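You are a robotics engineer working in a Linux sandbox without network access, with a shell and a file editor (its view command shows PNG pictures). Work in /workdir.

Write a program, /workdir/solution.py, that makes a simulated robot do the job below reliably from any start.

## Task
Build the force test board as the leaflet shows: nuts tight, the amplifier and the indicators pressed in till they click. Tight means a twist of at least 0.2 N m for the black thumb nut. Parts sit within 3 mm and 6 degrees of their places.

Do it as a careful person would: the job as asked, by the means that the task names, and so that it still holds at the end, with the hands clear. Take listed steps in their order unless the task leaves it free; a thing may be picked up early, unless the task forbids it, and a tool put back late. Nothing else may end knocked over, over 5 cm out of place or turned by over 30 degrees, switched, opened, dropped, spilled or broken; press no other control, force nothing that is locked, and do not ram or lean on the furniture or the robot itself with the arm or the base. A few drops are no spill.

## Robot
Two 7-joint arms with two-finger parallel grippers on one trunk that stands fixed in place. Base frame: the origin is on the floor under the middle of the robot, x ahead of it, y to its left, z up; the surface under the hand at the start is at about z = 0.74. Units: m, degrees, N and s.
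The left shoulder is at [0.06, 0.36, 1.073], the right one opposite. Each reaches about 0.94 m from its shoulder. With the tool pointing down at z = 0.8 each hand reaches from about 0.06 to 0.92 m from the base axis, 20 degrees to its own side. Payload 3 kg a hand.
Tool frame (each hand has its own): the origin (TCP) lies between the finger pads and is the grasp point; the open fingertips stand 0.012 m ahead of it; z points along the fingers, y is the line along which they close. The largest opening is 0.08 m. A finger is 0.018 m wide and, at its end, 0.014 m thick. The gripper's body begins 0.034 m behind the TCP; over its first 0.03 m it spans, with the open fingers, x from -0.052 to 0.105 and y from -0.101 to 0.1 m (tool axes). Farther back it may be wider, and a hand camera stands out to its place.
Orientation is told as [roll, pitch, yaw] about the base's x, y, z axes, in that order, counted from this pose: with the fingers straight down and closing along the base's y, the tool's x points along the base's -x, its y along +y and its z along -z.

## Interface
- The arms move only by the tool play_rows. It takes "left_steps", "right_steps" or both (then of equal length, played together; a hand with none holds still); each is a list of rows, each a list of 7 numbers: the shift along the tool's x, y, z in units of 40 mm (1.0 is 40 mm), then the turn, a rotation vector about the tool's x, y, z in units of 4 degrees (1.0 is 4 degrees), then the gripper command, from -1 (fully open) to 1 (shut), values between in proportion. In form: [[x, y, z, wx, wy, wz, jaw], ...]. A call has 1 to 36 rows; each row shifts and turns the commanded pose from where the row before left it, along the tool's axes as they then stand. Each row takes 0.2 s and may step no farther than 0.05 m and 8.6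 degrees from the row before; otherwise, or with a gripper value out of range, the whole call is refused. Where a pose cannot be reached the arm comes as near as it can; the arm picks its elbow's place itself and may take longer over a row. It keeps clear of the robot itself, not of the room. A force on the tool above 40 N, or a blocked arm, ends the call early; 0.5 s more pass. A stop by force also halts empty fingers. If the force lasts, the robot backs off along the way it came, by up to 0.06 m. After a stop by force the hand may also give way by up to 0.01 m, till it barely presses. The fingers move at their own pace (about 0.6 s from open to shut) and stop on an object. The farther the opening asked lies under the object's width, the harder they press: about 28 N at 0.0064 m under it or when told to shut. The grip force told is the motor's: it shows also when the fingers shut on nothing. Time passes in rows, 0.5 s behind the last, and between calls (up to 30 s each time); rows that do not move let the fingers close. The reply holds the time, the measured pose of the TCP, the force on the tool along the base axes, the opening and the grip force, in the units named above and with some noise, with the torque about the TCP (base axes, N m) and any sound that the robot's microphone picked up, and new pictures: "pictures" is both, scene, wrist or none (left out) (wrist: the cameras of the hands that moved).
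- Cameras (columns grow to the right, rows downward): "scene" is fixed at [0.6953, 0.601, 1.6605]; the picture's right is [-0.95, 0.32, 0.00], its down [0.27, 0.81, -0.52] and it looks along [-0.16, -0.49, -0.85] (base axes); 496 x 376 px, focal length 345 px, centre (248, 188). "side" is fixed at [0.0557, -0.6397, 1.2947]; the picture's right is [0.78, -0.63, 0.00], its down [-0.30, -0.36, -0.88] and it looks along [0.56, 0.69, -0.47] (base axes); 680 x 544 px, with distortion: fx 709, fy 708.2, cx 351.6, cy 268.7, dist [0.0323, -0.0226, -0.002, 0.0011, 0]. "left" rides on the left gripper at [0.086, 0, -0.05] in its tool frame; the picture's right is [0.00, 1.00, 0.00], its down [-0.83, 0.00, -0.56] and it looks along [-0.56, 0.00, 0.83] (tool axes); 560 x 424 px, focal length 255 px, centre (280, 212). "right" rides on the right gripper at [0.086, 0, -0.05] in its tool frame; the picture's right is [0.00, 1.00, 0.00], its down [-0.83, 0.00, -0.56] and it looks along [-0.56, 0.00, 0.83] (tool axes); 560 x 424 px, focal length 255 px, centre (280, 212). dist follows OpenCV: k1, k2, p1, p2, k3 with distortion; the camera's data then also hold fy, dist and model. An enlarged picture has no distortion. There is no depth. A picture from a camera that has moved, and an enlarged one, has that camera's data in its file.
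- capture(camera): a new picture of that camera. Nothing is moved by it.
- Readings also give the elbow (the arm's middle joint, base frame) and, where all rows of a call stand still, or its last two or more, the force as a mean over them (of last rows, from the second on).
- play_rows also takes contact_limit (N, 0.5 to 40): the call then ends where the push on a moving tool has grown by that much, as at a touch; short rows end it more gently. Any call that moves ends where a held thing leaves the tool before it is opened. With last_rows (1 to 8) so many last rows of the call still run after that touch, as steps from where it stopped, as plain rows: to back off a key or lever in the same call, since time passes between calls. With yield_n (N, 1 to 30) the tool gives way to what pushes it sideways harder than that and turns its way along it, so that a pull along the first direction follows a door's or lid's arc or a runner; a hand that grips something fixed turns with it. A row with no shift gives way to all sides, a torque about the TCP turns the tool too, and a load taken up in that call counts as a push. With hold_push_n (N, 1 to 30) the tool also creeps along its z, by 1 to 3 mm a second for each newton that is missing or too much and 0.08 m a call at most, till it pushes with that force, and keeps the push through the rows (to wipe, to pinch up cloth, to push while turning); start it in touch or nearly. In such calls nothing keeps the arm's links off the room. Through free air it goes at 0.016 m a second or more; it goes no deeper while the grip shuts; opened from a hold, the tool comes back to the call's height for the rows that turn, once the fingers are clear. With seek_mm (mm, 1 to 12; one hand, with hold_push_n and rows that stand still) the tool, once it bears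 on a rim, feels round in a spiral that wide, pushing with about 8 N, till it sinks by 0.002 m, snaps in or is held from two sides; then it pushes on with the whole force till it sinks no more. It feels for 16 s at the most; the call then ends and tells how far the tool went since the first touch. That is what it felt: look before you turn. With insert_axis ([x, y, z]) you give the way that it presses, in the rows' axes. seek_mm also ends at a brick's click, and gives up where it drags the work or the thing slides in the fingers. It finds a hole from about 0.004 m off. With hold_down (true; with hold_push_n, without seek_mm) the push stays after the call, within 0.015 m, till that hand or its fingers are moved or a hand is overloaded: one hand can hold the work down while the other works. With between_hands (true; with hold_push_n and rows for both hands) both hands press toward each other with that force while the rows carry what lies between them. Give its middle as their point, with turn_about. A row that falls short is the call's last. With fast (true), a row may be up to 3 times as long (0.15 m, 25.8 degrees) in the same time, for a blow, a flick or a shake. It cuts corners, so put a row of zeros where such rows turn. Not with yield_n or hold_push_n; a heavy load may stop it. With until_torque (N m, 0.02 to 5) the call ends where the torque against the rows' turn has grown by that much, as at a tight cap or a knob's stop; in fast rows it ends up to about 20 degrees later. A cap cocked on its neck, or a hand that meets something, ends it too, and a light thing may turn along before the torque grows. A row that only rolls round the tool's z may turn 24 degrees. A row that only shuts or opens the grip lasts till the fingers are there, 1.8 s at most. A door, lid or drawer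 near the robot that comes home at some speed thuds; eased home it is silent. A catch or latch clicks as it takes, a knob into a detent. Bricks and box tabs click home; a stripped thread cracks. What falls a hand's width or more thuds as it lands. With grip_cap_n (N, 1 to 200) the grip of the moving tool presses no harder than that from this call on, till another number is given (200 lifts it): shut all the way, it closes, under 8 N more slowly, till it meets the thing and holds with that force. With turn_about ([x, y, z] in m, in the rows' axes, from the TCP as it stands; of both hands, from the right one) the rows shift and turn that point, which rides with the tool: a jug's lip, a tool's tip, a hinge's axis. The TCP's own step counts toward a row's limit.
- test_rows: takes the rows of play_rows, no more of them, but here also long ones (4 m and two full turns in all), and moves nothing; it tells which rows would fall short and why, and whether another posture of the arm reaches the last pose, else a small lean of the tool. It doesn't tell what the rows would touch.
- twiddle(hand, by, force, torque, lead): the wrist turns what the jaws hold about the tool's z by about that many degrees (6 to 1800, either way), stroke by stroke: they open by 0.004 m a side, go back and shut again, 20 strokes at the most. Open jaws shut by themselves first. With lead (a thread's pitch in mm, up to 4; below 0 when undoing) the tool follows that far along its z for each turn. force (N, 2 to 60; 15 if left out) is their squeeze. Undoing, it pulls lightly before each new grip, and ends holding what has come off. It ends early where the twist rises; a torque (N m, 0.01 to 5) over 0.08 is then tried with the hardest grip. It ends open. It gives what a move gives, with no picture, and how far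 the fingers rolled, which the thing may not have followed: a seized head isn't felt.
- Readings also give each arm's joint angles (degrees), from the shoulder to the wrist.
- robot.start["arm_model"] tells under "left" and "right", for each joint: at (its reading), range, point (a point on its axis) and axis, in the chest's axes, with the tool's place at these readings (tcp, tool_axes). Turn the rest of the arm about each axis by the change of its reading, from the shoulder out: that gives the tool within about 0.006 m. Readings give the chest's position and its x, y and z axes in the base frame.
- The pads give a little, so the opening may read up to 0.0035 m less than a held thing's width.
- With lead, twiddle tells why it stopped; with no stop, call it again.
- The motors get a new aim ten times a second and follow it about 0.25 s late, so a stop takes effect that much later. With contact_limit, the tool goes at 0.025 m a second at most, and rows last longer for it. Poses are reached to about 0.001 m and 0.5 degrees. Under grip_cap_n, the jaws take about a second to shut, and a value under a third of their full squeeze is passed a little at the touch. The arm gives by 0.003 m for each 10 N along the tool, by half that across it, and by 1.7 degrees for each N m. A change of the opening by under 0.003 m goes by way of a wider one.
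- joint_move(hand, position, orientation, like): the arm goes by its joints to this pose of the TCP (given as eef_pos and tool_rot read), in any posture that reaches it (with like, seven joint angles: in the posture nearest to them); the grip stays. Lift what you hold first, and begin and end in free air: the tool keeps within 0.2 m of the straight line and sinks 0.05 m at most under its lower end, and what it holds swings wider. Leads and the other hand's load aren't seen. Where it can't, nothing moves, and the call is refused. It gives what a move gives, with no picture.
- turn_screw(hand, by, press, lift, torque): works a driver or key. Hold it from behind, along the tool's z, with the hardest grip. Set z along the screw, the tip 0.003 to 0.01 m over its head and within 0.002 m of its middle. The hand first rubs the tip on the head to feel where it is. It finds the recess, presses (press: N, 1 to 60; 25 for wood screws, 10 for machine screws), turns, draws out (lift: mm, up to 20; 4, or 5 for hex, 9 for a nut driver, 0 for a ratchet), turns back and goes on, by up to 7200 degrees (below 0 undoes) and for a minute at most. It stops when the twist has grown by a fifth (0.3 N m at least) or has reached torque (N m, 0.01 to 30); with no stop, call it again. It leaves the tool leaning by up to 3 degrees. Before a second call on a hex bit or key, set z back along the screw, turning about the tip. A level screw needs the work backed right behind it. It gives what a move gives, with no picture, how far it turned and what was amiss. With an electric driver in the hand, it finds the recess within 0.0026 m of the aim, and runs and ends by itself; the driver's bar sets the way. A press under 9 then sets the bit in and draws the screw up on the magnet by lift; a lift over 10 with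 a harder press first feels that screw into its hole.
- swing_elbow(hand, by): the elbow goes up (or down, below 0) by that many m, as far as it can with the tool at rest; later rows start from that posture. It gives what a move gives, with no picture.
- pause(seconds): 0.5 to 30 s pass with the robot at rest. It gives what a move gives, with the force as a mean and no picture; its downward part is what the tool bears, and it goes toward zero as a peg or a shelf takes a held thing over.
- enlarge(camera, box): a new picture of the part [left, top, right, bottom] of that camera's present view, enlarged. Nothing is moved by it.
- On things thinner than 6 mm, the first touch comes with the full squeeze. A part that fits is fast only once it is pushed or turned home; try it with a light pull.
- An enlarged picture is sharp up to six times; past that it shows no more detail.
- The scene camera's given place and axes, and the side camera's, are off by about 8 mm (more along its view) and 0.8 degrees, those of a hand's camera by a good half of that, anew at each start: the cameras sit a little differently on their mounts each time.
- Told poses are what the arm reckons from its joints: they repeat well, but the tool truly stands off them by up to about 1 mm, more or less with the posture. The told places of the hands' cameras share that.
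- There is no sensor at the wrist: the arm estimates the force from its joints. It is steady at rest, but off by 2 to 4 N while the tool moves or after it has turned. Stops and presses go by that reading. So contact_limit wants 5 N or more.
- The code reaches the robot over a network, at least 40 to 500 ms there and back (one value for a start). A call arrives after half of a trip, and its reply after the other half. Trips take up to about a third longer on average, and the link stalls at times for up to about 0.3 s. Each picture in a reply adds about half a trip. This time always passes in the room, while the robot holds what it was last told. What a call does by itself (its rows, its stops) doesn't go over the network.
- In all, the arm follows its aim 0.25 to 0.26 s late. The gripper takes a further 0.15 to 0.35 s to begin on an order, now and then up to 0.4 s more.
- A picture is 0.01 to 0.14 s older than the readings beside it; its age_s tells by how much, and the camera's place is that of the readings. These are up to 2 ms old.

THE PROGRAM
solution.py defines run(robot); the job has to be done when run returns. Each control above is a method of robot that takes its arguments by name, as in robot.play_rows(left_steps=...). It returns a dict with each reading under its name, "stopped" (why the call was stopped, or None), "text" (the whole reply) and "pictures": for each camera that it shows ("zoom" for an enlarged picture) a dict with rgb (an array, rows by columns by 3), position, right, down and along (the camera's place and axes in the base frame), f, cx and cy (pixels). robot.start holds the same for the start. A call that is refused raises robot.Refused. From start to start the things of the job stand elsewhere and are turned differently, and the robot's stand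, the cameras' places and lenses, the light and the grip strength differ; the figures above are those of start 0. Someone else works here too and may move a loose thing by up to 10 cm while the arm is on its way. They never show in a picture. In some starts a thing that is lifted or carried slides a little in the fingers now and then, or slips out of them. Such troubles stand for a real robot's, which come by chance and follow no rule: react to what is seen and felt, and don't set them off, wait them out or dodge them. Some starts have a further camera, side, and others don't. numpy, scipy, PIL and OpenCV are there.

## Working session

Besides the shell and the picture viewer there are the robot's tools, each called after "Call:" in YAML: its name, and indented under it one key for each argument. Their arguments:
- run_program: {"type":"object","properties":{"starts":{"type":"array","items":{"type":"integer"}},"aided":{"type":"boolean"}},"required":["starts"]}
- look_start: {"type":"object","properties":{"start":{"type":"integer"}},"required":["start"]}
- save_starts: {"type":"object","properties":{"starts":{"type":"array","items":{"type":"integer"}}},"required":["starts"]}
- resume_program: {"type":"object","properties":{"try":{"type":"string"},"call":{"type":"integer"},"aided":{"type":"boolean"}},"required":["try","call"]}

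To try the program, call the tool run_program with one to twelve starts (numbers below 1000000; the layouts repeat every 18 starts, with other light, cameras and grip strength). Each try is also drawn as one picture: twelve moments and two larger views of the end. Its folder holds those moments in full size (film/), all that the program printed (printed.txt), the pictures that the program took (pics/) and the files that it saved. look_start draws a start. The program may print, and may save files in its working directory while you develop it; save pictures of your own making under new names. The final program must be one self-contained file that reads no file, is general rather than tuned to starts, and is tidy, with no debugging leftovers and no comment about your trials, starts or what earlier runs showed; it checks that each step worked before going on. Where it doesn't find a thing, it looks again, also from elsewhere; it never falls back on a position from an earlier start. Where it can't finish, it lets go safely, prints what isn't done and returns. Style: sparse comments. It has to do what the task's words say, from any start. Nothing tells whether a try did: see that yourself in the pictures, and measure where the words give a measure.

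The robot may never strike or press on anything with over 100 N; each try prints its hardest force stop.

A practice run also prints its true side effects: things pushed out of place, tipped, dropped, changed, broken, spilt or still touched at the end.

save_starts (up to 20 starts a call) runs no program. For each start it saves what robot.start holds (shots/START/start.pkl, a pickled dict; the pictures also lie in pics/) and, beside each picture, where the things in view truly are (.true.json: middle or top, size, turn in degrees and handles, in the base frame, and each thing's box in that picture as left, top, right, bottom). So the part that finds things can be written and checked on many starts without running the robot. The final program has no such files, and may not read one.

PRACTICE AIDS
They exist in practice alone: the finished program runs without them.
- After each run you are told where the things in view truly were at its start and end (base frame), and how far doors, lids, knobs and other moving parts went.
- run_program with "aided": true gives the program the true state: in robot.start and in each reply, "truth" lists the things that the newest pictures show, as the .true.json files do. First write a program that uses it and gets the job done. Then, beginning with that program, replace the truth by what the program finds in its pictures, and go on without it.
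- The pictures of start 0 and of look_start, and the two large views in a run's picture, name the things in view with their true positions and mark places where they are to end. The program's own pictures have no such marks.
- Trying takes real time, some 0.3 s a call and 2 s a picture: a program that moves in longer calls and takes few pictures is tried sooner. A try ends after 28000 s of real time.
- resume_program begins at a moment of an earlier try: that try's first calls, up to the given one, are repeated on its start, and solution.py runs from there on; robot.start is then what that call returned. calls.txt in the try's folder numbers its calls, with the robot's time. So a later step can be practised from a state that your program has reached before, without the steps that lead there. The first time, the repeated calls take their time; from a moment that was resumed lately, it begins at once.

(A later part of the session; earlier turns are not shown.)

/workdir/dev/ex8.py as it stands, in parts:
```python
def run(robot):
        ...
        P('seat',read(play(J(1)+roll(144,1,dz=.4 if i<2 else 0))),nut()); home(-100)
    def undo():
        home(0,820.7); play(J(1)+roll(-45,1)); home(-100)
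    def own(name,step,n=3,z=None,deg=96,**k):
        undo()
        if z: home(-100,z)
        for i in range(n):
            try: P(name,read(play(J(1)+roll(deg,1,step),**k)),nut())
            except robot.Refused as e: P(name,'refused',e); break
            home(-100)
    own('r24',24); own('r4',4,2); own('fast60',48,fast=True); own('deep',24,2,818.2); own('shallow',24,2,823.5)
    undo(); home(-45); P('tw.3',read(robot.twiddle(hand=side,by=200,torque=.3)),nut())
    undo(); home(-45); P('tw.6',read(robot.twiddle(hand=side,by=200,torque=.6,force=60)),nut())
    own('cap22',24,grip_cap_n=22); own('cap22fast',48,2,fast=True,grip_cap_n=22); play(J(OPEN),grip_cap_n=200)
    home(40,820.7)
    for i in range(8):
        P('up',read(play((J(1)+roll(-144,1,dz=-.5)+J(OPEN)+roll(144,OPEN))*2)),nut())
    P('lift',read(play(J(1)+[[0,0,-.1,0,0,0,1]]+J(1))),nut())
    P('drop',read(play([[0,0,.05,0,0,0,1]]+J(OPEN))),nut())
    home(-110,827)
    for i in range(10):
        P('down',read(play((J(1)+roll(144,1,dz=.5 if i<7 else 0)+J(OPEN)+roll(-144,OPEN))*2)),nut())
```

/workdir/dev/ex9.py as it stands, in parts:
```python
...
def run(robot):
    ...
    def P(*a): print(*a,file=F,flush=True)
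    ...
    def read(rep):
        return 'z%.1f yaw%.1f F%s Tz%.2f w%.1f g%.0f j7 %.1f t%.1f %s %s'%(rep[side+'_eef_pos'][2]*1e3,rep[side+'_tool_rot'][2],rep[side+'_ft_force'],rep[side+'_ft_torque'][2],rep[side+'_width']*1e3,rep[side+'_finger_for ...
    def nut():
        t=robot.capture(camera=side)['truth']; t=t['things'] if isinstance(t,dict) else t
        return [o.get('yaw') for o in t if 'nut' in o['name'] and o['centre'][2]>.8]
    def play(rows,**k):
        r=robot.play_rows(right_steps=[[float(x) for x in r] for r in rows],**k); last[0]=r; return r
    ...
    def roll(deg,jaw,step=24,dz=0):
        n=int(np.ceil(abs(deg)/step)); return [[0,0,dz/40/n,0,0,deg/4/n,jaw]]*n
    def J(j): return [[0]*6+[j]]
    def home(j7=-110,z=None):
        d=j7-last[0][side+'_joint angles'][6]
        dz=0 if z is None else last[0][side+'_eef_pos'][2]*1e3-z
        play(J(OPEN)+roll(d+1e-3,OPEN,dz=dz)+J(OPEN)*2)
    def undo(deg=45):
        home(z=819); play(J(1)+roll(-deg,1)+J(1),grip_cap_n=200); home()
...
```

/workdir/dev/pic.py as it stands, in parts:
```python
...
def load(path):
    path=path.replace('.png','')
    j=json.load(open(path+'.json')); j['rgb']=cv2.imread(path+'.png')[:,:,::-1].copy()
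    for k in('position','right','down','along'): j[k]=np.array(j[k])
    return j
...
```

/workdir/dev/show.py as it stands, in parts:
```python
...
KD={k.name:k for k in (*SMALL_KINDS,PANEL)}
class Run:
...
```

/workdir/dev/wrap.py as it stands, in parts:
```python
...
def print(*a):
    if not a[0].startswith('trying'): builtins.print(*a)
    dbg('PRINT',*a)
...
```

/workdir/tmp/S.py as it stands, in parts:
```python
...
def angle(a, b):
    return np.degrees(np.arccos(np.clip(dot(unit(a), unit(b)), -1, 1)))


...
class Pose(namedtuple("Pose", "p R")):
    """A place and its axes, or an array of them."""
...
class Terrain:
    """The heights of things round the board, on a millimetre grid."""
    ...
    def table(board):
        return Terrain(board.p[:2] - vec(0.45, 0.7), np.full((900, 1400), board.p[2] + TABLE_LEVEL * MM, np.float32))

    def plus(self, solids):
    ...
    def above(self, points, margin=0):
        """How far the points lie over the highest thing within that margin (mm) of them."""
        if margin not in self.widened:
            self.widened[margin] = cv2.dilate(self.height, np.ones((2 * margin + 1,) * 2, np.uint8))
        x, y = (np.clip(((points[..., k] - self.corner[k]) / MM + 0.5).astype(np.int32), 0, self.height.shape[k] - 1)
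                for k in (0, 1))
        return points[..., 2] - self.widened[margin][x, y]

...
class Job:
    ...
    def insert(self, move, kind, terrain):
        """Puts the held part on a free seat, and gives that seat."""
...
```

```bash
cd /workdir; cut -c1-200 runs/017_start71/log.txt; echo; cut -c1-200 runs/018_start72/log.txt
```

```text
start z817.4 yaw149.9 F[-0.6, -1.1, 0.2] Tz0.05 w36.0 g0 j7 -126.0 t583.2   [161.0]
own 818 {} [161.0, 160.0, 159.0, 159.0] z818.1 yaw132.5 F[0.4, 0.7, -1.7] Tz-0.02 w36.8 g0 j7 -110.9 t613.4  
own 819.5 {} [159.0, 158.0, 158.0, 157.0] z819.6 yaw132.5 F[0.9, -2.0, 0.6] Tz0.03 w36.8 g0 j7 -110.8 t643.2  
own 821 {} [158.0, 157.0, 157.0, 156.0] z820.6 yaw133.0 F[0.7, -1.6, -1.0] Tz-0.12 w36.5 g0 j7 -111.7 t674.0  
own 822.5 {} [156.0, 156.0, 156.0, 155.0] z821.9 yaw133.3 F[0.8, -2.9, 1.0] Tz-0.01 w36.8 g0 j7 -111.5 t704.8  
ramp z819.0 yaw137.5 F[-0.3, -1.9, 2.4] Tz-0.05 w25.8 g45 j7 -115.0 t714.2   [156.0]
  135.4 [0.27, 0.26, 0.19] [156.0]
  132.6 [0.31, 0.19, 0.21] [156.0]
  130.3 [0.24, -0.02, 0.09] [156.0]
  127.7 [0.2, 0.19, 0.07] [156.0]
  125.2 [0.27, 0.28, 0.13] [156.0]
  122.8 [0.39, 0.19, 0.23] [156.0]
  120.6 [0.5, 0.4, 0.25] [155.0]
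  118.0 [0.44, 0.45, 0.39] [155.0]
  115.3 [0.5, 0.37, 0.32] [155.0]
  112.8 [0.43, 0.22, 0.17] [155.0]
  110.5 [0.32, 0.14, 0.2] [155.0]
  107.7 [0.34, 0.13, 0.13] [155.0]
  105.3 [0.35, 0.23, 0.22] [155.0]
  102.5 [0.23, 0.13, -0.09] [155.0]
  100.2 [0.35, 0.19, 0.08] [155.0]
  97.8 [0.3, 0.27, 0.22] [155.0]
  95.5 [0.25, 0.25, 0.25] [155.0]
  93.1 [0.56, 0.42, 0.41] [154.0]
  90.2 [0.38, 0.23, 0.03] [154.0]
  87.7 [0.19, 0.17, 0.06] [154.0]
  85.4 [0.18, 0.34, 0.1] [154.0]
  82.7 [0.5, 0.26, 0.25] [154.0]
ramp z819.3 yaw135.9 F[1.6, -2.4, 0.0] Tz0.23 w25.8 g46 j7 -113.4 t803.5   [154.0]
  133.9 [0.23, 0.14, 0.1] [154.0]
  131.1 [0.27, 0.15, 0.06] [154.0]
  128.6 [0.26, 0.05, -0.07] [154.0]
  126.1 [0.32, 0.36, 0.12] [154.0]
  123.7 [0.2, 0.06, 0.08] [154.0]
  121.3 [0.4, 0.26, 0.18] [154.0]
  118.9 [0.37, 0.27, 0.13] [154.0]
  116.5 [0.44, 0.41, 0.21] [154.0]
  114.0 [0.47, 0.3, 0.0] [153.0]
  111.1 [0.41, 0.37, 0.2] [153.0]
  108.7 [0.33, 0.23, 0.38] [153.0]
  106.2 [0.24, 0.29, 0.17] [153.0]
  103.5 [0.32, 0.07, 0.07] [153.0]
  100.8 [0.14, 0.0, -0.11] [153.0]
  98.7 [0.16, 0.1, 0.01] [153.0]
  96.0 [0.32, 0.05, -0.03] [153.0]
  93.8 [0.24, 0.14, 0.24] [153.0]
  91.6 [0.54, 0.49, 0.19] [153.0]
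  88.9 [0.44, 0.28, 0.35] [153.0]
  86.3 [0.33, 0.05, 0.02] [153.0]
  83.7 [0.29, 0.15, 0.0] [153.0]
  81.0 [0.31, 0.11, 0.05] [153.0]
until 0.1 [153.0] [153.0] z819.2 yaw132.1 F[0.7, 0.9, 2.5] Tz-0.07 w25.8 g46 j7 -109.7 t894.8 stopped in row 2 (right hand): the torque grew by the amount asked; the commanded pose is now the measured
until 0.15 [153.0] [153.0] z819.0 yaw134.1 F[3.2, 3.6, -0.9] Tz0.09 w25.8 g45 j7 -111.2 t905.0 stopped in row 2 (right hand): the torque grew by the amount asked; the commanded pose is now the measure
until 0.2 [154.0] [153.0] z819.5 yaw80.8 F[1.3, 0.9, 1.9] Tz0.09 w25.8 g45 j7 -63.4 t923.0  
until 0.25 [153.0] [152.0] z819.0 yaw114.7 F[-1.2, 1.5, -0.3] Tz0.10 w26.1 g45 j7 -93.3 t937.0 stopped in row 14 (right hand): the torque grew by the amount asked; the commanded pose is now the measur
until 0.3 [153.0] [152.0] z819.2 yaw81.1 F[6.8, 0.4, -0.2] Tz0.05 w25.8 g45 j7 -62.8 t955.4  
until 0.4 [152.0] [151.0] z819.2 yaw113.4 F[3.2, -1.2, 0.3] Tz0.11 w26.1 g45 j7 -91.3 t971.1 stopped in row 16 (right hand): the torque grew by the amount asked; the commanded pose is now the measured
until 0.5 [152.0] [151.0] z819.4 yaw82.3 F[4.3, 2.1, 0.0] Tz0.27 w25.8 g45 j7 -63.4 t991.2  
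cap 819.5 {'grip_cap_n': 5} [151.0, 151.0, 151.0] z819.4 yaw136.2 F[-1.7, -0.1, 0.3] Tz0.05 w36.0 g0 j7 -111.1 t1020.5  
cap 819.5 {'grip_cap_n': 10} [151.0, 151.0, 151.0] z819.3 yaw136.3 F[1.6, 1.0, -0.4] Tz-0.01 w36.0 g0 j7 -111.6 t1046.5  
cap 819.5 {'grip_cap_n': 15} [151.0, 151.0, 151.0] z819.5 yaw135.3 F[-3.0, -0.5, -1.5] Tz0.02 w36.0 g0 j7 -111.0 t1072.7  
cap 819.5 {'grip_cap_n': 21} [151.0, 151.0, 151.0] z819.3 yaw135.1 F[-1.4, 1.1, 0.0] Tz0.09 w36.5 g0 j7 -110.4 t1098.3  
cap 819.5 {'grip_cap_n': 30} [151.0, 151.0, 151.0] z820.2 yaw135.2 F[-0.8, 1.4, -0.3] Tz-0.09 w36.8 g0 j7 -111.1 t1123.1  
tw z819.6 yaw29.6 F[-1.7, 0.0, -2.7] Tz0.37 w41.2 g0 j7 -6.6 t1162.8  ['fingers rolled: 400.0'] [151.0]

start z818.6 yaw150.1 F[1.4, -0.4, 1.0] Tz0.02 w36.0 g0 j7 -109.4 t557.0   [-93.0]
own 818 {} [-93.0, -94.0, -94.0, -95.0] z818.1 yaw151.1 F[0.6, 0.8, 0.2] Tz0.21 w36.0 g0 j7 -110.5 t585.1  
own 819.5 {} [-95.0, -96.0, -96.0, -96.0] z819.3 yaw151.1 F[1.7, 0.6, 1.4] Tz0.22 w36.0 g0 j7 -110.2 t613.2  
own 821 {} [-96.0, -96.0, -96.0, -96.0] z821.2 yaw151.3 F[1.1, -0.4, 1.1] Tz0.26 w36.0 g0 j7 -111.0 t641.5  
own 822.5 {} [-96.0, -96.0, -96.0, -96.0] z822.3 yaw152.0 F[1.0, -0.3, 1.6] Tz0.23 w36.7 g0 j7 -110.7 t670.3  
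ramp z819.2 yaw156.4 F[-0.8, -1.2, 0.6] Tz0.32 w25.9 g21 j7 -114.8 t678.6   [-95.0]
  154.1 [0.37, 0.23, 0.27] [-95.0]
  151.5 [0.31, 0.3, 0.25] [-95.0]
  148.8 [0.3, 0.36, 0.23] [-95.0]
  146.6 [0.28, 0.17, 0.1] [-95.0]
  144.1 [0.41, 0.29, 0.22] [-95.0]
  141.7 [0.41, 0.31, 0.31] [-95.0]
  139.3 [0.37, 0.24, 0.25] [-95.0]
  136.7 [0.34, 0.28, 0.3] [-96.0]
  134.0 [0.31, 0.19, 0.16] [-96.0]
  131.7 [0.3, 0.17, 0.13] [-96.0]
  129.3 [0.29, 0.21, 0.2] [-96.0]
  126.6 [0.23, 0.18, 0.19] [-96.0]
  124.2 [0.27, 0.21, 0.17] [-96.0]
  121.3 [0.2, 0.15, 0.03] [-96.0]
  119.2 [0.16, 0.08, 0.04] [-96.0]
  116.8 [0.23, 0.17, 0.16] [-96.0]
  114.1 [0.37, 0.29, 0.29] [-96.0]
  111.5 [0.29, 0.21, 0.07] [-96.0]
  109.2 [0.14, 0.18, 0.06] [-96.0]
  106.7 [0.22, 0.23, 0.16] [-96.0]
  104.2 [0.32, 0.26, 0.15] [-96.0]
  101.4 [0.22, 0.09, 0.07] [-96.0]
ramp z818.8 yaw155.5 F[-1.0, -1.5, 0.9] Tz0.11 w25.9 g21 j7 -113.8 t751.4   [-96.0]
  153.3 [0.31, 0.29, 0.22] [-96.0]
  150.7 [0.33, 0.18, 0.18] [-96.0]
  148.2 [0.23, 0.14, -0.02] [-96.0]
  145.7 [0.15, 0.06, 0.0] [-96.0]
  143.6 [0.18, 0.15, -0.01] [-96.0]
  140.9 [0.32, 0.29, 0.24] [-96.0]
  138.7 [0.34, 0.25, 0.27] [-96.0]
  136.3 [0.28, 0.24, 0.1] [-96.0]
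  133.6 [0.19, 0.1, 0.19] [-96.0]
  131.0 [0.25, 0.18, 0.17] [-96.0]
  128.4 [0.19, 0.19, 0.13] [-96.0]
  125.8 [0.12, 0.14, 0.09] [-96.0]
  123.4 [0.17, 0.09, 0.04] [-96.0]
  120.6 [0.11, 0.04, 0.01] [-96.0]
  118.5 [0.19, 0.12, 0.06] [-96.0]
  116.1 [0.26, 0.16, 0.12] [-96.0]
  113.6 [0.33, 0.23, 0.23] [-96.0]
  111.1 [0.26, 0.16, 0.13] [-96.0]
  108.2 [0.09, -0.01, 0.01] [-96.0]
  106.0 [0.11, 0.1, 0.02] [-96.0]
  103.4 [0.04, 0.09, 0.01] [-96.0]
  100.8 [0.05, 0.04, 0.04] [-96.0]
until 0.1 [-96.0] [-96.0] z819.9 yaw142.2 F[1.0, 1.1, 0.6] Tz0.00 w26.2 g21 j7 -101.3 t827.8 stopped in row 8 (right hand): the torque grew by the amount asked; the commanded pose is now the measured 
until 0.15 [-95.0] [-96.0] z819.2 yaw99.7 F[2.5, -1.1, 0.9] Tz0.01 w26.2 g21 j7 -63.4 t843.1  
until 0.2 [-96.0] [-96.0] z819.0 yaw99.0 F[0.8, 0.5, 2.2] Tz-0.06 w26.2 g21 j7 -63.0 t859.0  
until 0.25 [-96.0] [-96.0] z819.0 yaw98.7 F[1.6, 1.4, 2.2] Tz-0.01 w26.2 g21 j7 -62.3 t875.0  
cap 819.5 {'grip_cap_n': 5} [-96.0, -96.0, -96.0] z819.3 yaw153.1 F[-0.2, 0.0, 1.5] Tz-0.06 w36.0 g0 j7 -111.0 t899.2  
cap 819.5 {'grip_cap_n': 10} [-96.0, -96.0, -96.0] z820.1 yaw152.4 F[-0.2, 1.2, 0.4] Tz0.04 w36.0 g0 j7 -110.0 t924.0  
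cap 819.5 {'grip_cap_n': 15} [-96.0, -97.0, -97.0] z819.7 yaw152.5 F[-0.1, 0.7, 0.3] Tz0.18 w36.0 g0 j7 -110.4 t947.6  
tw z821.4 yaw47.8 F[0.7, 0.2, 1.4] Tz-0.21 w41.6 g0 j7 -11.4 t987.8  ['fingers rolled: 400.0'] [-96.0]
```

```bash
cd /workdir && python - <<'E'
s=open('dev/ex9.py').read()
s=s[:s.index("    def undo(deg=45)")]+'''    def undo():
        a=nut()[0]; home(40,819.5); log=[]
        for i in range(14):
            play(J(1)+roll(-72,1)+J(OPEN)+roll(72,OPEN)+J(OPEN),grip_cap_n=200); log+=nut()
            if (log[-1]-a+90)%360-90>32: break
        P('undo',a,log); home(z=819.5)
    def own(n,z=819.5,**k):
        home(z=z); out=[]
        for i in range(n):
            r=play(J(1)*(2 if k.get('grip_cap_n',99)<30 else 1)+roll(190,1)+J(OPEN)+roll(-190,OPEN)+J(OPEN)*2,**k); out+=nut()
            if r['stopped']: out.append('STOP'); home(z=z)
        P('own',z,k,out,read(r))
    strong=play(J(1)*2)[side+'_finger_force']>30
    undo()
    own(2,grip_cap_n=3); own(2,grip_cap_n=7); own(2,grip_cap_n=14)
    if strong: own(4,grip_cap_n=21); own(4,grip_cap_n=200)
    else: own(8,grip_cap_n=200)
    undo()
    if strong:
        own(1,grip_cap_n=3); r=play(J(OPEN),grip_cap_n=200); P('open',[robot.pause(seconds=.5)[side+'_ft_torque'][2] for _ in range(3)])
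        r=play(J(1)*2); P('ramp',read(r),nut())
        for i in range(20):
            r=play(roll(2.5,1)); P(' ',r[side+'_tool_rot'][2],r[side+'_ft_torque'][2],nut())
        play(J(OPEN)); P('free',[play(roll(2.5,OPEN))[side+'_ft_torque'][2] for _ in range(8)])
    else:
        own(6,z=821)
'''
open('dev/ex10.py','w').write(s)
E
cp dev/ex10.py solution.py
```

```text
(no output)
```

Call:
resume_program:
  try: "016_start72"
  call: 291
  aided: true

```text
start 72: the program ran to its end; ended at 761 s after 96 calls; force stops 0; side effects: none; picture: runs/019_start72/film.png
truly, at the start (base frame, m): rubber damper middle [0.487, 0.003, 0.75], turned 37.0 degrees; load cell middle [0.547, 0.37, 0.758], turned -56.0 degrees; brass spacer middle [0.602, 0.261, 0.754], turned -75.0 degrees; rubber damper middle [0.489, 0.16, 0.75], turned -1.0 degrees; load cell middle [0.783, 0.432, 0.748], turned 74.0 degrees; brass spacer middle [0.655, 0.315, 0.754], turned -109.0 degrees; white lamp panel middle [0.715, 0.105, 0.766], turned -90.0 degrees; black thumb nut middle [0.615, -0.219, 0.757], turned -158.0 degrees; black thumb nut middle [0.625, -0.158, 0.757], turned -88.0 degrees; green amplifier middle [0.488, -0.253, 0.752], turned 75.0 degrees; red indicator middle [0.666, -0.195, 0.761], turned -98.0 degrees; red indicator middle [0.741, -0.171, 0.761], turned 137.0 degrees; green indicator middle [0.665, 0.024, 0.761], turned 151.0 degrees; red indicator middle [0.707, -0.321, 0.751], turned -130.0 degrees; red indicator middle [0.818, -0.103, 0.747], turned -86.0 degrees; force board base middle [0.59, 0.105, 0.786], turned -90.0 degrees
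truly, at the end (base frame, m): rubber damper middle [0.589, 0.009, 0.767], turned 30.0 degrees; load cell middle [0.591, 0.199, 0.78], turned -49.0 degrees; rubber damper middle [0.591, 0.199, 0.767], turned -4.0 degrees; load cell middle [0.59, 0.009, 0.78], turned 108.0 degrees; white lamp panel middle [0.589, 0.104, 0.801], turned -90.0 degrees; black thumb nut middle [0.615, -0.219, 0.757], turned -158.0 degrees; black thumb nut middle [0.589, 0.009, 0.812], turned -88.0 degrees; green amplifier middle [0.59, 0.104, 0.776], turned 90.0 degrees; red indicator middle [0.666, -0.195, 0.761], turned -98.0 degrees; red indicator middle [0.741, -0.171, 0.761], turned 137.0 degrees; green indicator middle [0.665, 0.024, 0.761], turned 151.0 degrees; red indicator middle [0.707, -0.321, 0.751], turned -130.0 degrees; red indicator middle [0.818, -0.103, 0.747], turned -86.0 degrees; force board base middle [0.59, 0.104, 0.786], turned -90.0 degrees; force board kit board middle [0.635, 0.105, 0.751], turned -90.0 degrees; force board leaflet middle [0.912, 0.145, 0.873], turned -91.0 degrees
```

Call:
resume_program:
  try: "016_start71"
  call: 281
  aided: true

```text
start 71: the program ran to its end; ended at 755 s after 104 calls; force stops 0; side effects: none; picture: runs/020_start71/film.png
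truly, at the start (base frame, m): rubber damper middle [0.577, 0.387, 0.755], turned 172.0 degrees; load cell middle [0.804, 0.367, 0.758], turned 12.0 degrees; brass spacer middle [0.734, 0.418, 0.754], turned 118.0 degrees; rubber damper middle [0.715, 0.266, 0.755], turned 89.0 degrees; load cell middle [0.587, 0.246, 0.758], turned -8.0 degrees; brass spacer middle [0.621, 0.434, 0.754], turned -177.0 degrees; white lamp panel middle [0.765, 0.055, 0.766], turned -90.0 degrees; black thumb nut middle [0.613, -0.373, 0.747], turned -146.0 degrees; black thumb nut middle [0.765, -0.375, 0.747], turned 58.0 degrees; green amplifier middle [0.684, -0.356, 0.752], turned 38.0 degrees; red indicator middle [0.784, -0.209, 0.761], turned 159.0 degrees; red indicator middle [0.546, -0.066, 0.751], turned 143.0 degrees; green indicator middle [0.637, -0.295, 0.761], turned -164.0 degrees; red indicator middle [0.666, -0.231, 0.761], turned 12.0 degrees; red indicator middle [0.833, -0.104, 0.751], turned -86.0 degrees; force board base middle [0.64, 0.055, 0.786], turned -90.0 degrees
truly, at the end (base frame, m): rubber damper middle [0.639, -0.041, 0.767], turned 140.0 degrees; load cell middle [0.639, -0.041, 0.78], turned -58.0 degrees; rubber damper middle [0.641, 0.149, 0.767], turned 92.0 degrees; load cell middle [0.641, 0.149, 0.78], turned -11.0 degrees; white lamp panel middle [0.64, 0.055, 0.801], turned -91.0 degrees; black thumb nut middle [0.639, -0.041, 0.812], turned 170.0 degrees; black thumb nut middle [0.765, -0.375, 0.747], turned 58.0 degrees; green amplifier middle [0.64, 0.054, 0.776], turned 89.0 degrees; red indicator middle [0.546, -0.066, 0.751], turned 143.0 degrees; green indicator middle [0.637, -0.295, 0.761], turned -164.0 degrees; red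 indicator middle [0.666, -0.231, 0.761], turned 12.0 degrees; red indicator middle [0.833, -0.104, 0.751], turned -86.0 degrees; force board base middle [0.64, 0.054, 0.786], turned -90.0 degrees; force board kit board middle [0.685, 0.055, 0.751], turned -90.0 degrees; force board leaflet middle [0.959, 0.092, 0.873], turned -88.0 degrees
```

```bash
cd /workdir; cut -c1-200 runs/019_start72/log.txt; echo; cut -c1-200 runs/020_start71/log.txt
```

```text
undo -93.0 [-93.0, -92.0, -91.0, -89.0, -88.0, -87.0, -84.0, -79.0, -29.0]
own 819.5 {'grip_cap_n': 3} [-67.0, -75.0] z820.1 yaw149.1 F[1.5, -0.2, 1.4] Tz0.17 w36.0 g0 j7 -108.6 t607.4  
own 819.5 {'grip_cap_n': 7} [-78.0, -82.0] z819.3 yaw150.5 F[-0.8, -0.6, -0.1] Tz0.02 w36.7 g0 j7 -110.3 t621.1  
own 819.5 {'grip_cap_n': 14} [-84.0, -85.0] z819.2 yaw150.1 F[-0.3, 0.2, 0.9] Tz0.02 w36.7 g0 j7 -109.8 t634.2  
own 819.5 {'grip_cap_n': 200} [-87.0, -89.0, -89.0, -89.0, -91.0, -91.0, -91.0, -92.0] z819.6 yaw150.2 F[1.6, 0.1, 0.7] Tz0.24 w36.0 g0 j7 -109.9 t678.9  
undo -92.0 [-91.0, -90.0, -90.0, -88.0, -88.0, -88.0, -87.0, -87.0, -87.0, -86.0, -83.0, -79.0, -34.0]
own 821 {} [-80.0, -83.0, -84.0, -86.0, -88.0, -88.0] z820.8 yaw148.5 F[0.5, 0.3, 0.9] Tz0.15 w36.7 g0 j7 -108.7 t760.9  

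undo 161.0 [162.0, -161.0]
own 819.5 {'grip_cap_n': 3} [-174.0, 180.0] z819.3 yaw130.4 F[1.1, -0.8, -0.2] Tz0.11 w36.8 g0 j7 -109.4 t614.0  
own 819.5 {'grip_cap_n': 7} [178.0, 175.0] z820.0 yaw131.0 F[0.9, -1.6, -0.7] Tz0.06 w36.0 g0 j7 -109.7 t629.1  
own 819.5 {'grip_cap_n': 14} [175.0, 174.0] z819.3 yaw131.0 F[-0.2, -0.9, 0.8] Tz0.07 w36.8 g0 j7 -110.1 t643.7  
own 819.5 {'grip_cap_n': 21} [172.0, 172.0, 172.0, 171.0] z819.8 yaw131.2 F[2.6, -2.3, -0.2] Tz0.15 w36.5 g0 j7 -110.7 t671.0  
own 819.5 {'grip_cap_n': 200} [167.0, 166.0, 166.0, 164.0] z819.3 yaw130.5 F[0.0, 0.1, -1.3] Tz0.00 w36.5 g0 j7 -110.5 t695.7  
undo 164.0 [-145.0]
own 819.5 {'grip_cap_n': 3} [-178.0] z818.9 yaw128.3 F[0.8, -1.1, -0.4] Tz0.17 w36.8 g0 j7 -108.8 t713.6  
open [0.13, 0.13, 0.16]
ramp z819.0 yaw128.2 F[-0.6, -3.7, 0.4] Tz0.13 w25.8 g45 j7 -108.7 t720.0   [-178.0]
  126.1 0.22 [-178.0]
  123.6 0.49 [-178.0]
  121.2 0.48 [-180.0]
  118.7 0.36 [178.0]
  116.4 0.37 [176.0]
  113.8 0.53 [175.0]
  111.2 0.49 [173.0]
  108.8 0.33 [173.0]
  106.3 0.2 [173.0]
  103.8 0.31 [172.0]
  101.0 0.28 [172.0]
  98.6 0.14 [172.0]
  96.2 0.24 [172.0]
  93.7 0.5 [172.0]
  91.2 0.55 [172.0]
  89.0 0.51 [171.0]
  86.4 0.49 [171.0]
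  84.0 0.59 [170.0]
  81.1 0.52 [170.0]
  78.8 0.41 [170.0]
free [0.23, 0.17, 0.11, 0.3, 0.18, 0.21, 0.14, 0.31]
```

```bash
cd /workdir
awk '$1>100 && $1<235' runs/016_start68/log.txt | cut -c1-230 | grep -v stock; echo;  awk '$1>668 && $1<730' runs/016_start69/log.txt | cut -c1-330| grep -v stock;  awk '$1>905 && $1<935' runs/016_start69/log.txt | cut -c1-230| grep -v stock; echo; awk '$1>975 && $1<1030' runs/016_start64/log.txt | cut -c1-330| grep -v stock
```

```text
 112.8 INSPECT amplifier ([-92.3 -402.8 -8.8] t26 h-139 y44) s0.73 -> amplifier ([-92.5 -402.8 -9.3] t29 h-138 y43) s0.80 green indicator ([-85.9 -392.3 -1.2] t0 h34 y-176) s0.30 [25, 26] 
 112.8  plan right w52 pitch53 at [-1.2 -0.0 12.9] tilt24 yaw43  to None strain 0.0 crowd 1.2
 128.2  pick pic[27] s0.72 d[-0.3 0.2 0.0] 0.0deg w51.3 g32 
 134.6  hand pic28 s0.83 moved [0.7 0.1 -0.5] 0.2deg
 134.6  board pic[28] s0.62 d[-0.1 -1.7 0.4] 0.1deg [-0.1 -1.7 0.4] 0.02
 134.6  lined no room to let go of the amplifier as it is held
 144.1    > r [549.4 -294.4 763.9] F [0.9, -1.5, 1.9] w51.3 stopped in row 3 (right hand): TOUCH
 144.1  let go [549.4 -294.4 763.9] w51.3 click False
 147.2 PRINT trying again: no room to let go of the amplifier as it is held
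 151.3 INSPECT amplifier ([-92.5 -402.8 -9.3] t29 h-138 y43) s0.90 -> amplifier ([-93.0 -402.1 -9.8] t31 h-136 y43) s0.77 green indicator ([-93.6 -390.5 -13.5] t21 h117 y-63) s0.20 [29, 30] 
 151.3  plan right w52 pitch53 at [0.8 -0.0 12.9] tilt22 yaw43  to None strain 0.0 crowd 1.2
 163.3  pick pic[31] s0.70 d[0.4 1.2 -0.1] 0.1deg w51.3 g32 
 163.3  lined no room to let go of the amplifier as it is held
 167.2    > r [550.9 -292.9 761.8] F [1.1, 1.3, -0.1] w51.3 stopped in row 3 (right hand): TOUCH
 167.2  let go [550.9 -292.9 761.8] w51.3 click False
 170.4 PRINT trying again: no room to let go of the amplifier as it is held
 174.5 INSPECT amplifier ([-93.0 -402.1 -9.8] t31 h-136 y43) s0.90 -> amplifier ([-93.3 -403.1 -10.2] t31 h-136 y43) s0.77 green indicator ([-98.9 -395.8 -16.0] t63 h43 y-137) s0.16 [32, 33] 
 174.5  plan right w52 pitch53 at [0.8 -0.0 12.9] tilt22 yaw44  to None strain 2.0 crowd 1.2
 187.4  pick pic[34] s0.78 d[0.0 1.7 -0.0] 0.1deg w51.3 g32 
 187.4  lined no room to let go of the amplifier as it is held
 191.3    > r [550.5 -293.9 761.9] F [0.2, -1.4, 1.9] w51.3 stopped in row 3 (right hand): TOUCH
 191.3  let go [550.5 -293.9 761.9] w51.3 click False
 194.5 PRINT trying again: no room to let go of the amplifier as it is held
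 198.6 INSPECT amplifier ([-93.3 -403.1 -10.2] t31 h-136 y43) s0.90 -> amplifier ([-94.0 -403.9 -10.0] t31 h-134 y43) s0.78 green indicator ([-91.0 -396.1 -13.3] t90 h139 y-133) s0.20 [35, 36] 
 198.6  plan right w52 pitch53 at [2.8 -0.0 12.9] tilt22 yaw44  to ([-160.1 -59.8 -7.7] t0 h0 y120) strain 4.0 crowd 1.2
 220.8  pick pic[37] s0.74 d[-0.6 0.8 -0.0] 0.2deg w51.7 g32 
 227.1  let go [474.0 55.9 757.9] w51.7 click False
 234.8 INSPECT amplifier ([-160.1 -59.8 -7.7] t0 h0 y120) s0.90 -> amplifier ([-158.1 -59.7 -7.7] t0 h-98 y120) s0.70 green indicator ([-173.4 -61.9 -7.5] t17 h87 y-93) s0.30 [38, 39] 
 234.8  plan right w30 pitch0 at [-0.0 -0.0 10.0] tilt0 yaw30  to None strain 0.2 crowd 0.0

 675.6  screwed True  right [27.9, 59.8, 31.2, 62.7, -29.4, 64.6, -106.7]
 676.9  board pic[90] s0.85 d[0.9 0.3 -0.1] 0.1deg [0.7 -0.7 -0.4] -0.74
 676.9  gauge thumb nut 1 pic[90] s0.69 d[-0.2 -0.3 0.3] 0.3deg h 0.3
 676.9 DONE thumb nut 1 
 682.3 INSPECT green indicator ([87.0 -432.6 -9.2] t0 h166 y-20) s0.91 -> amplifier ([89.2 -436.6 -9.8] t93 h-55 y37) s-0.00 green indicator ([87.1 -433.1 -9.2] t0 h133 y-72) s0.90 [91, 92] 
 682.3  plan right w14 pitch30 at [-4.6 -0.0 8.6] tilt30 yaw108  to None strain 0.0 crowd 0.0
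 693.6  pick pic[93] s0.83 d[-0.1 -0.4 0.0] 0.0deg w12.9 g42 
 696.8    > r [598.6 13.7 860.2] F [-0.3, 3.2, -0.4] w0.0 stopped in row 13 (right hand): the held thing left the tool; the commanded pose is now the measured one
 696.8  go FAILED right the hand was stopped on its way ([578.8 104.6 845.5] t150 h-31 y-31) at ([598.6 13.7 860.2] t151 h-40 y-40) strain 0 [0.83, 42.97, 45.74, -71.07] [26.9, 34.5, 14.2, 104.3, -51.4, 48.5, -64.5]
 696.8  lined the hand was stopped on its way
 696.8 PRINT trying again: the hand was stopped on its way
 706.5  UNWIND right  [-16.8, -41.4, -7.0, 151.3, -5.2, 69.8, -20.1]
 706.5  go FAILED right the hand didn't get there ([704.1 -95.8 823.0] t140 h-60 y-60) at ([360.5 -500.2 1102.9] t180 h-90 y180) strain 2 [0.86, 49.91, 57.16, -56.57] [-16.8, -41.4, -7.0, 151.3, -5.2, 69.8, -20.1]
 711.6 INSPECT red indicator ([224.6 -234.6 -9.2] t0 h179 y6) s0.85 -> red indicator ([223.8 -232.4 -12.1] t43 h-80 y100) s0.86 [94] 
 711.6  plan right w15 pitch-25 at [-0.0 -0.2 10.0] tilt18 yaw-90 ROUGH to ([-159.9 -90.1 -10.6] t43 h-80 y100) strain 1.1 crowd 0.0
 917.4 PRINT trying again: no place to look from

 976.3 INSPECT green indicator ([-195.5 -342.9 -13.3] t90 h9 y6) s0.83 -> amplifier ([-197.3 -341.6 -11.2] t51 h-60 y-176) s0.00 green indicator ([-195.9 -343.0 -13.3] t90 h12 y12) s0.89 [148, 149] 
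 976.3  plan left w14 pitch105 at [-1.2 -0.0 10.2] tilt15 yaw-168  to ([-160.0 0.1 -13.3] t90 h90 y90) strain 0.5 crowd 0.0
1000.5    > l [388.1 -267.5 1023.1] F [0.9, -0.8, -1.5] w23.3 left hand out of reach, approached as far as the arm can: row 20 (row 20: the arm would meet the other arm; short by 0.03 m and 6.0 degrees)
1001.4    > l [387.9 -267.6 1024.7] F [1.2, -0.6, -1.8] w23.3 left hand out of reach, approached as far as the arm can: row 1 (row 1: the arm would meet the other arm; short by 0.039 m and 0.0 degrees)
1001.4  UNWIND left  [-78.2, -38.6, 131.9, 85.3, 16.0, 63.5, -99.2]
1001.4  go FAILED left the hand didn't get there ([392.6 -337.6 798.8] t165 h12 y12) at ([387.9 -267.6 1024.7] t166 h13 y26) strain 2.424 [0.95, 18.58, 52.99, -89.49] [-78.2, -38.6, 131.9, 85.3, 16.0, 63.5, -99.2]
1001.4  pick  w23.3 g0 the hand didn't get there
1001.4 PRINT trying again: the hand didn't get there
```

```bash
cd /workdir && awk '$1>700' runs/016_start69/log.txt | cut -c1-200 | grep -E "INSPECT|PRINT|DONE|plan|stock" | head -40; python - <<'E'
import pickle,glob
for d in sorted(glob.glob('runs/01[36]_start*/W.pkl')): print(int(d.split('start')[1][:2])%18, (pickle.load(open(d,'rb'))['tray'][0][:2]*1e3).round(),end='; ')
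E
```

```text
 711.6 INSPECT red indicator ([224.6 -234.6 -9.2] t0 h179 y6) s0.85 -> red indicator ([223.8 -232.4 -12.1] t43 h-80 y100) s0.86 [94] 
 711.6  plan right w15 pitch-25 at [-0.0 -0.2 10.0] tilt18 yaw-90 ROUGH to ([-159.9 -90.1 -10.6] t43 h-80 y100) strain 1.1 crowd 0.0
 745.6 INSPECT red indicator ([-159.9 -90.1 -10.6] t43 h10 y-170) s0.90 -> red indicator ([-157.9 -90.2 -9.2] t0 h176 y2) s0.90 [96, 97] 
 745.6  plan right w14 pitch0 at [-0.0 -0.0 7.2] tilt0 yaw2  to None strain 0.5 crowd 0.0
 776.8 DONE red indicator 2 
 780.6 INSPECT red indicator ([191.1 -55.1 -11.2] t16 h-159 y21) s0.77 -> red indicator ([191.0 -55.7 -9.2] t0 h121 y-65) s0.84 [102, 103] 
 780.6  plan right w14 pitch-20 at [4.4 -0.0 8.7] tilt20 yaw10  to None strain 0.8 crowd 0.0
 811.5 DONE red indicator 1 
 816.2 INSPECT red indicator ([-106.2 -228.9 -11.3] t12 h-149 y31) s0.75 -> red indicator ([-106.8 -229.4 -9.2] t0 h92 y-101) s0.87 [108, 109] 
 816.2  plan right w14 pitch10 at [-0.2 -0.0 8.7] tilt10 yaw4  to None strain 0.1 crowd 0.0
 847.6 DONE red indicator 3 
 851.8 INSPECT red indicator ([-66.4 -230.7 0.8] t0 h-30 y102) s0.74 -> red indicator ([-66.2 -230.4 0.8] t0 h-142 y29) s0.94 [114, 115] 
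 851.8  plan right w14 pitch0 at [-0.0 -0.0 7.2] tilt0 yaw74  to None strain 0.5 crowd 0.0
 882.1 DONE red indicator 0 
 917.4 stock [120, 121, 122, 123, 124, 125, 126, 127, 128, 129, 130, 131] indg 50,-274 t0 0.83; damr -27,23 t73 0.63; damr -29,-29 t107 0.61; damr -29,-62 t71 0.54; nutt -28,0 t71 0.54; damr 96,-82 t6
 917.4 PRINT trying again: no place to look from
 947.1 INSPECT green indicator ([50.9 -274.1 0.8] t0 h-163 y23) s0.83 -> amplifier ([48.0 -271.3 0.5] t110 h-172 y98) s-0.00 green indicator ([50.9 -274.3 0.8] t0 h64 y-106) s0.93 [132, 133] 
 947.1  plan right w14 pitch0 at [-0.0 -0.0 7.2] tilt0 yaw-46  to None strain 0.1 crowd 0.0
 977.9 DONE green indicator 0 
 977.9 PRINT The board is built.
1 [640. 106.]; 2 [ 640. -144.]; 3 [641.  55.]; 4 [640.  55.]; 5 [641. 206.]; 6 [640. 106.]; 7 [591. 155.]; 8 [590. 106.]; 9 [590.  55.]; 10 [590.   6.]; 11 [590. 105.]; 12 [590. 205.]; 13 [590. 205.]; 14 [640. 105.]; 15 [590. 105.]; 16 [590. 105.]; 17 [641.  55.]; 0 [590. 104.]; 
```

```bash
cd /workdir && awk '$1>225 && $1<690' runs/016_start64/log.txt | cut -c1-250 | grep -E "INSPECT|PRINT|DONE|plan|pick|hand" | sed -E 's/ h-?[0-9]+ y-?[0-9]+//g' | head -70
```

```text
 238.2 INSPECT load cell ([-31.7 -57.2 2.5] t95) s0.29 -> load cell ([-34.3 -40.1 1.1] t69) s0.15 [43, 44, 45] the load cell isn't where it was seen
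 238.2 PRINT trying again: the load cell isn't where it was seen
 248.7 INSPECT load cell ([121.9 303.5 -2.7] t0) s0.69 -> load cell ([122.5 302.6 -5.3] t0) s0.82 [46, 47] 
 248.7  plan left w34 pitch0 at [-0.0 -0.0 10.5] tilt0 yaw83  to None strain 0.2 crowd 0.0
 262.1  pick pic[48] s0.81 d[-0.2 0.8 0.1] 0.1deg w32.5 g40 
 265.0  hand pic49 s0.77 moved [0.6 0.0 -0.4] 0.8deg
 272.5    > l [590.8 100.0 820.3] F [0.4, 4.0, -2.0] w32.5 stopped in row 15 (left hand): TOUCH
 282.1    > l [589.4 100.1 788.7] F [-0.3, 1.3, -0.9] w32.5 the left tool went since the first touch: [-0.0013, 0.0002, -0.0001] | stopped in row 4 (left hand): it sank and bears again, or is held from two sides; the commanded pose is now the measure
 286.5 DONE load cell 1 
 291.4 INSPECT load cell ([59.9 400.9 -8.4] t22) s0.62 -> load cell ([60.2 400.5 -8.8] t22) s0.80 [51, 52] 
 291.4  plan left w34 pitch0 at [-4.0 -0.0 9.0] tilt22 yaw92  to None strain 0.0 crowd 0.1
 303.4  pick pic[53] s0.75 d[-0.1 -0.2 -0.0] 0.0deg w32.5 g40 
 307.9  hand pic54 s0.72 moved [0.1 -0.1 0.0] 0.2deg
 321.7 DONE load cell 0 
 327.2 INSPECT brass spacer ([-11.9 376.3 -6.1] t0) s0.87 -> brass spacer ([-11.6 376.1 -8.6] t0) s0.90 [56, 57] 
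 327.2  plan left w24 pitch0 at [-0.0 -0.0 12.0] tilt0 yaw-23  to None strain 0.6 crowd 1.0
 331.7  pick pic[58] s0.07 d[0.9 2.1 -0.0] 0.0deg w33.6 g0 the brass spacer has moved
 331.7 PRINT trying again: the brass spacer has moved
 353.8 INSPECT brass spacer ([-59.6 296.8 -6.1] t0) s0.81 -> brass spacer ([-59.6 296.6 -6.1] t0) s0.85 [62, 63] 
 363.2 INSPECT thumb nut ([-9.6 -64.5 13.8] t156) s0.72 -> rubber damper ([3.1 -71.9 9.0] t90) s0.11 thumb nut ([-13.6 -74.0 7.9] t90) s0.09 [64, 65] the thumb nut isn't where it was seen
 363.2 PRINT trying again: the thumb nut isn't where it was seen
 391.1 INSPECT brass spacer ([103.0 173.4 -6.1] t0) s0.82 -> brass spacer ([102.1 173.1 -8.7] t0) s0.87 [69, 70] 
 391.1 PRINT trying again: no room for the fingers round the brass spacer
 411.6 INSPECT brass spacer ([102.1 173.0 -6.1] t0) s0.90 -> brass spacer ([102.1 172.5 -6.1] t0) s0.90 [74, 75] 
 411.6  plan left w24 pitch0 at [-0.0 -0.0 10.5] tilt0 yaw-82  to None strain 0.0 crowd 0.4
 423.5  pick pic[76] s0.76 d[-0.2 1.9 -0.1] 0.0deg w22.3 g40 
 425.8  hand pic77 s0.71 moved [-0.1 0.1 1.0] 0.1deg
 438.9 DONE brass spacer 1 
 443.5 INSPECT brass spacer ([-59.6 296.6 -6.1] t0) s0.85 -> brass spacer ([-59.8 296.7 -6.1] t0) s0.89 [79, 80] 
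 443.5  plan left w24 pitch0 at [-0.0 -0.0 10.5] tilt0 yaw-100  to None strain 0.9 crowd 0.4
 455.0    > l [530.6 304.0 806.2] F [-0.5, -0.1, 0.3] w0.0 stopped in row 6 (left hand): the held thing left the tool; the commanded pose is now the measured one
 455.0  pick pic[81] s0.70 d[0.5 1.8 -0.0] 0.0deg w0.0 g29 
 458.2 PRINT trying again: the brass spacer has slipped out
 556.7 INSPECT brass spacer ([-10.2 105.6 40.0] t72) s0.30 -> brass spacer ([-7.7 108.1 32.9] t73) s0.18 [100, 101, 102] the brass spacer isn't where it was seen
 556.7 PRINT trying again: the brass spacer isn't where it was seen
 563.1 INSPECT brass spacer ([5.4 79.0 44.3] t51) s0.26 -> brass spacer ([6.5 77.9 44.7] t58) s0.27 [103, 104, 105] the brass spacer isn't where it was seen
 563.1 PRINT trying again: the brass spacer isn't where it was seen
 567.5 INSPECT brass spacer ([-52.7 295.0 -6.1] t0) s0.82 -> brass spacer ([-52.1 295.8 -6.1] t0) s0.90 [106, 107] 
 567.5  plan left w24 pitch10 at [0.0 -0.0 12.0] tilt10 yaw13  to None strain 0.0 crowd 0.4
 578.4  pick pic[108] s0.81 d[-1.4 -0.0 -0.0] 0.0deg w22.5 g40 
 581.6  hand pic109 s0.69 moved [-0.3 0.0 0.9] 0.3deg
 594.7 DONE brass spacer 0 
 599.1 INSPECT panel ([124.9 -0.3 5.0] t0) s1.00 -> panel ([125.2 -1.0 5.8] t0) s0.98 [111, 112] 
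 603.8  plan left w55 pitch0 at [-0.0 -0.0 6.0] tilt0 yaw-90  to None strain 0.2 crowd 0.0
 615.1  pick pic[115] s0.77 d[-0.4 1.5 -0.3] 0.6deg w54.8 g40 
 617.2  hand pic116 s0.86 moved [-1.0 -0.0 1.3] 0.5deg
 624.7    > l [589.9 5.6 812.3] F [0.5, 0.1, 0.0] w54.8 stopped in row 16 (left hand): TOUCH
 631.4    > l [590.3 6.1 808.1] F [-1.7, 0.3, 1.0] w54.8 the left tool went since the first touch: [0.0003, 0.0006, -0.0043] | stopped in row 4 (left hand): it sank and bears again, or is held from two sides; the commanded pose is now the measured on
 635.8 DONE panel 0 
 642.0 INSPECT thumb nut ([24.4 81.9 11.9] t62) s0.44 -> rubber damper ([36.7 76.9 20.6] t90) s0.18 thumb nut ([32.6 82.4 13.5] t105) s0.05 [118, 119, 120] the thumb nut isn't where it was seen
 642.0 PRINT trying again: the thumb nut isn't where it was seen
 649.2 INSPECT thumb nut ([-10.3 113.3 9.0] t149) s0.38 -> rubber damper ([-7.4 106.4 9.2] t62) s0.00 thumb nut ([-6.5 120.0 9.2] t61) s0.09 [121, 122, 123] the thumb nut isn't where it was seen
 649.2 PRINT trying again: the thumb nut isn't where it was seen
 655.9 INSPECT thumb nut ([-36.0 95.5 14.7] t100) s0.37 -> rubber damper ([-38.4 95.3 20.6] t90) s0.18 thumb nut ([-38.4 93.3 15.4] t90) s0.31 [124, 125, 126] the thumb nut isn't where it was seen
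 655.9 PRINT trying again: the thumb nut isn't where it was seen
 668.7 INSPECT thumb nut ([5.2 -94.5 69.6] t125) s0.34 -> rubber damper ([10.1 -86.1 64.8] t59) s0.00 thumb nut ([3.9 -105.2 70.9] t59) s0.22 [127, 128, 129] the thumb nut isn't where it was seen
 668.7 PRINT trying again: the thumb nut isn't where it was seen
 681.2 INSPECT thumb nut ([-11.2 80.5 35.1] t45) s0.30 -> rubber damper ([-19.8 84.9 29.0] t77) s0.00 thumb nut ([-19.1 83.7 35.7] t77) s0.00 [130, 131, 132] the thumb nut isn't where it was seen
 681.2 PRINT trying again: the thumb nut isn't where it was seen
```

```bash
cd /workdir && awk '$1>455 && $1<560' runs/016_start64/log.txt | cut -c1-420 | grep -E "stock"; cat > dev/t_false.py <<'E'
import sys; sys.path.insert(0,'/workdir/dev')
from show import *
import re
def world(R):
    W=pickle.load(open(R.dir+'/W.pkl','rb')); tray=Pose(*W['tray'])
    done=[(float(l[:6]),KD[m.group(1)],int(m.group(2))) for l in open(R.dir+'/log.txt') for m in [re.search(r'DONE (.*) (\d) ',l)] if m]
    bare=Terrain.table(tray).plus(tray.map(s) for s in TRAY_SOLIDS)
    def ground(t): return bare.plus([tray.map(s) for s in BASE_SOLIDS]+[(tray@k.seats[i]).map(k.shape.points) for tt,k,i in done if tt<t])
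    return W,tray,done,ground
if __name__=='__main__':
  rows=[]
  for d in sorted(glob.glob('runs/016_start*')):
    R=Run(os.path.basename(d)); W,tray,done,ground=world(R)
    ts=sorted({r['t'] for r in R.rec if r['tag']=='inspect'})
    for t in ts:
        rs=[r for r in R.rec if r['tag']=='inspect' and r['t']==t]; b=max(rs,key=lambda r:r['score'])
        l=[l for l in open(d+'/log.txt') if 'INSPECT' in l and abs(float(l[:6])-t)<.06][0]
        kind=KD[re.search(r'INSPECT (.*?) \(',l).group(1)]; s=float(re.search(r' s(\d\.\d+)',l).group(1))
        if kind is PANEL or R.start==67 and b['score']==0 and s>.74: continue
        p=Pose(*b['first']); h=ground(t).above(p.map(kind.shape.points))/MM
        rows.append((b['score']>.5,R.start,kind.name,s,angle(p.axis,UP),h.min(),np.percentile(h,20),np.mean(h<-3),(p.p-tray.p)*1e3))
  T=[r for r in rows if r[0]]
  print(len(T),'true; worst:')
  for r in sorted(T,key=lambda r:-r[7])[:8]+sorted(T,key=lambda r:-r[5])[:4]: print('  ',*r[1:3],*np.round(r[3:8],2),r[8].round())
  print('false')
  for r in rows:
    if not r[0] and r[3]>.4: print('  ',*r[1:3],*np.round(r[3:8],2),r[8].round())
E
python dev/t_false.py
```

```text
 472.2 stock [82, 83, 84] panp 124,0 t0 1.00; indr 68,-409 t0 0.86; nutt -24,-241 t0 0.85; indr 187,-357 t0 0.83; indg -195,-342 t90 0.83; indr 143,-354 t0 0.81; indr 59,-114 t0 0.76; nutt 143,-227 t0 0.76; damr -89,98 t90 0.47; damr 93,-33 t64 0.41; damr 271,253 t86 0.40; damr -89,-109 t90 0.40; nutt -10,113 t149 0.38; damr -33,4 t63 0.37; nutt -36,95 t100 0.37; nutt -24,51 t108 0.30; nutt -11,80 t45 0.30; nutt 290,
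 516.2 stock [85, 86, 87, 88, 89, 90, 91, 92, 93, 94, 95, 96] panp 124,0 t0 1.00; indr 68,-409 t0 0.86; nutt -24,-241 t0 0.85; indr 187,-357 t0 0.83; indr 143,-353 t0 0.83; indg -195,-342 t90 0.83; spab -52,296 t0 0.78; indr 59,-114 t0 0.76; nutt 143,-227 t0 0.76; cell -37,0 t106 0.59; damr 19,-85 t62 0.58; cell -37,-35 t74 0.57; damr -89,98 t90 0.47; nutt 24,81 t62 0.44; damr 93,-33 t64 0.41; damr 271,253 t86 0.40; 
 543.3 stock [97, 98, 99] panp 124,0 t0 1.00; indr 68,-409 t0 0.86; nutt -24,-241 t0 0.85; indr 187,-357 t0 0.83; indr 143,-353 t0 0.83; indg -195,-342 t90 0.83; spab -52,295 t0 0.82; nutt 142,-226 t0 0.81; indr 60,-116 t18 0.76; cell -37,0 t106 0.59; damr 19,-85 t62 0.58; cell -37,-35 t74 0.57; damr -89,98 t90 0.47; nutt 24,81 t62 0.44; damr 93,-33 t64 0.41; damr 271,253 t86 0.40; damr -89,-109 t90 0.40; cell -48,85
148 true; worst:
   69 brass spacer 0.36 30.45 -8.9 -3.74 0.26 [219. 273. -20.]
   65 red indicator 0.54 25.31 -7.56 -0.27 0.1 [-12. -54.  48.]
   70 brass spacer 0.72 26.2 -3.65 0.12 0.04 [186. 104. -15.]
   63 amplifier 0.66 25.69 -1.44 1.28 0.0 [-112. -244.  -10.]
   63 rubber damper 0.65 29.25 1.27 6.74 0.0 [ 95. 395.  -6.]
   63 rubber damper 0.6 0.0 0.3 0.3 0.0 [-112.  290.  -16.]
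   63 load cell 0.57 0.0 0.3 10.32 0.0 [167. 387.  -3.]
   63 load cell 0.5 0.0 0.3 3.9 0.0 [171. 292.  -3.]
   63 rubber damper 0.65 29.25 1.27 6.74 0.0 [ 95. 395.  -6.]
   63 rubber damper 0.6 0.0 0.3 0.3 0.0 [-112.  290.  -16.]
   63 load cell 0.57 0.0 0.3 10.32 0.0 [167. 387.  -3.]
   63 load cell 0.5 0.0 0.3 3.9 0.0 [171. 292.  -3.]
false
   64 thumb nut 0.72 156.35 -0.26 6.5 0.0 [-10. -65.  14.]
   64 thumb nut 0.44 62.35 -43.65 -36.99 0.67 [24. 82. 12.]
   65 thumb nut 0.43 108.57 -49.55 -41.32 0.79 [-22. -13.  10.]
   67 rubber damper 0.6 75.64 -3.28 4.82 0.01 [ 3. -0. 26.]
   67 rubber damper 0.49 70.94 -25.51 6.15 0.05 [-23.  -5.  19.]
   67 thumb nut 0.43 59.33 -1.35 4.36 0.0 [-27.  10.  13.]
   67 rubber damper 0.59 72.81 0.65 8.76 0.0 [-28. -25.  22.]
   67 rubber damper 0.48 62.67 -1.84 6.11 0.0 [ 26. -87.  19.]
   67 rubber damper 0.72 0.0 0.3 0.3 0.0 [-71. 218.  -6.]
   67 thumb nut 0.52 90.0 0.05 5.67 0.0 [-21.  -5.  15.]
   68 brass spacer 0.54 124.53 -3.09 5.95 0.02 [173. 305.  -2.]
   68 brass spacer 0.47 90.0 -1.75 8.43 0.0 [  1. 107.  46.]
   68 thumb nut 0.42 60.93 -46.55 -40.82 0.91 [  8. 112.  11.]
   69 thumb nut 0.51 80.76 -41.9 -36.08 0.91 [-21.  -5.  16.]
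   72 rubber damper 0.51 81.13 -35.43 -27.86 0.77 [-9.  4. 12.]
   72 thumb nut 0.43 108.82 -42.49 -33.41 0.7 [-24.  -8.  17.]
```

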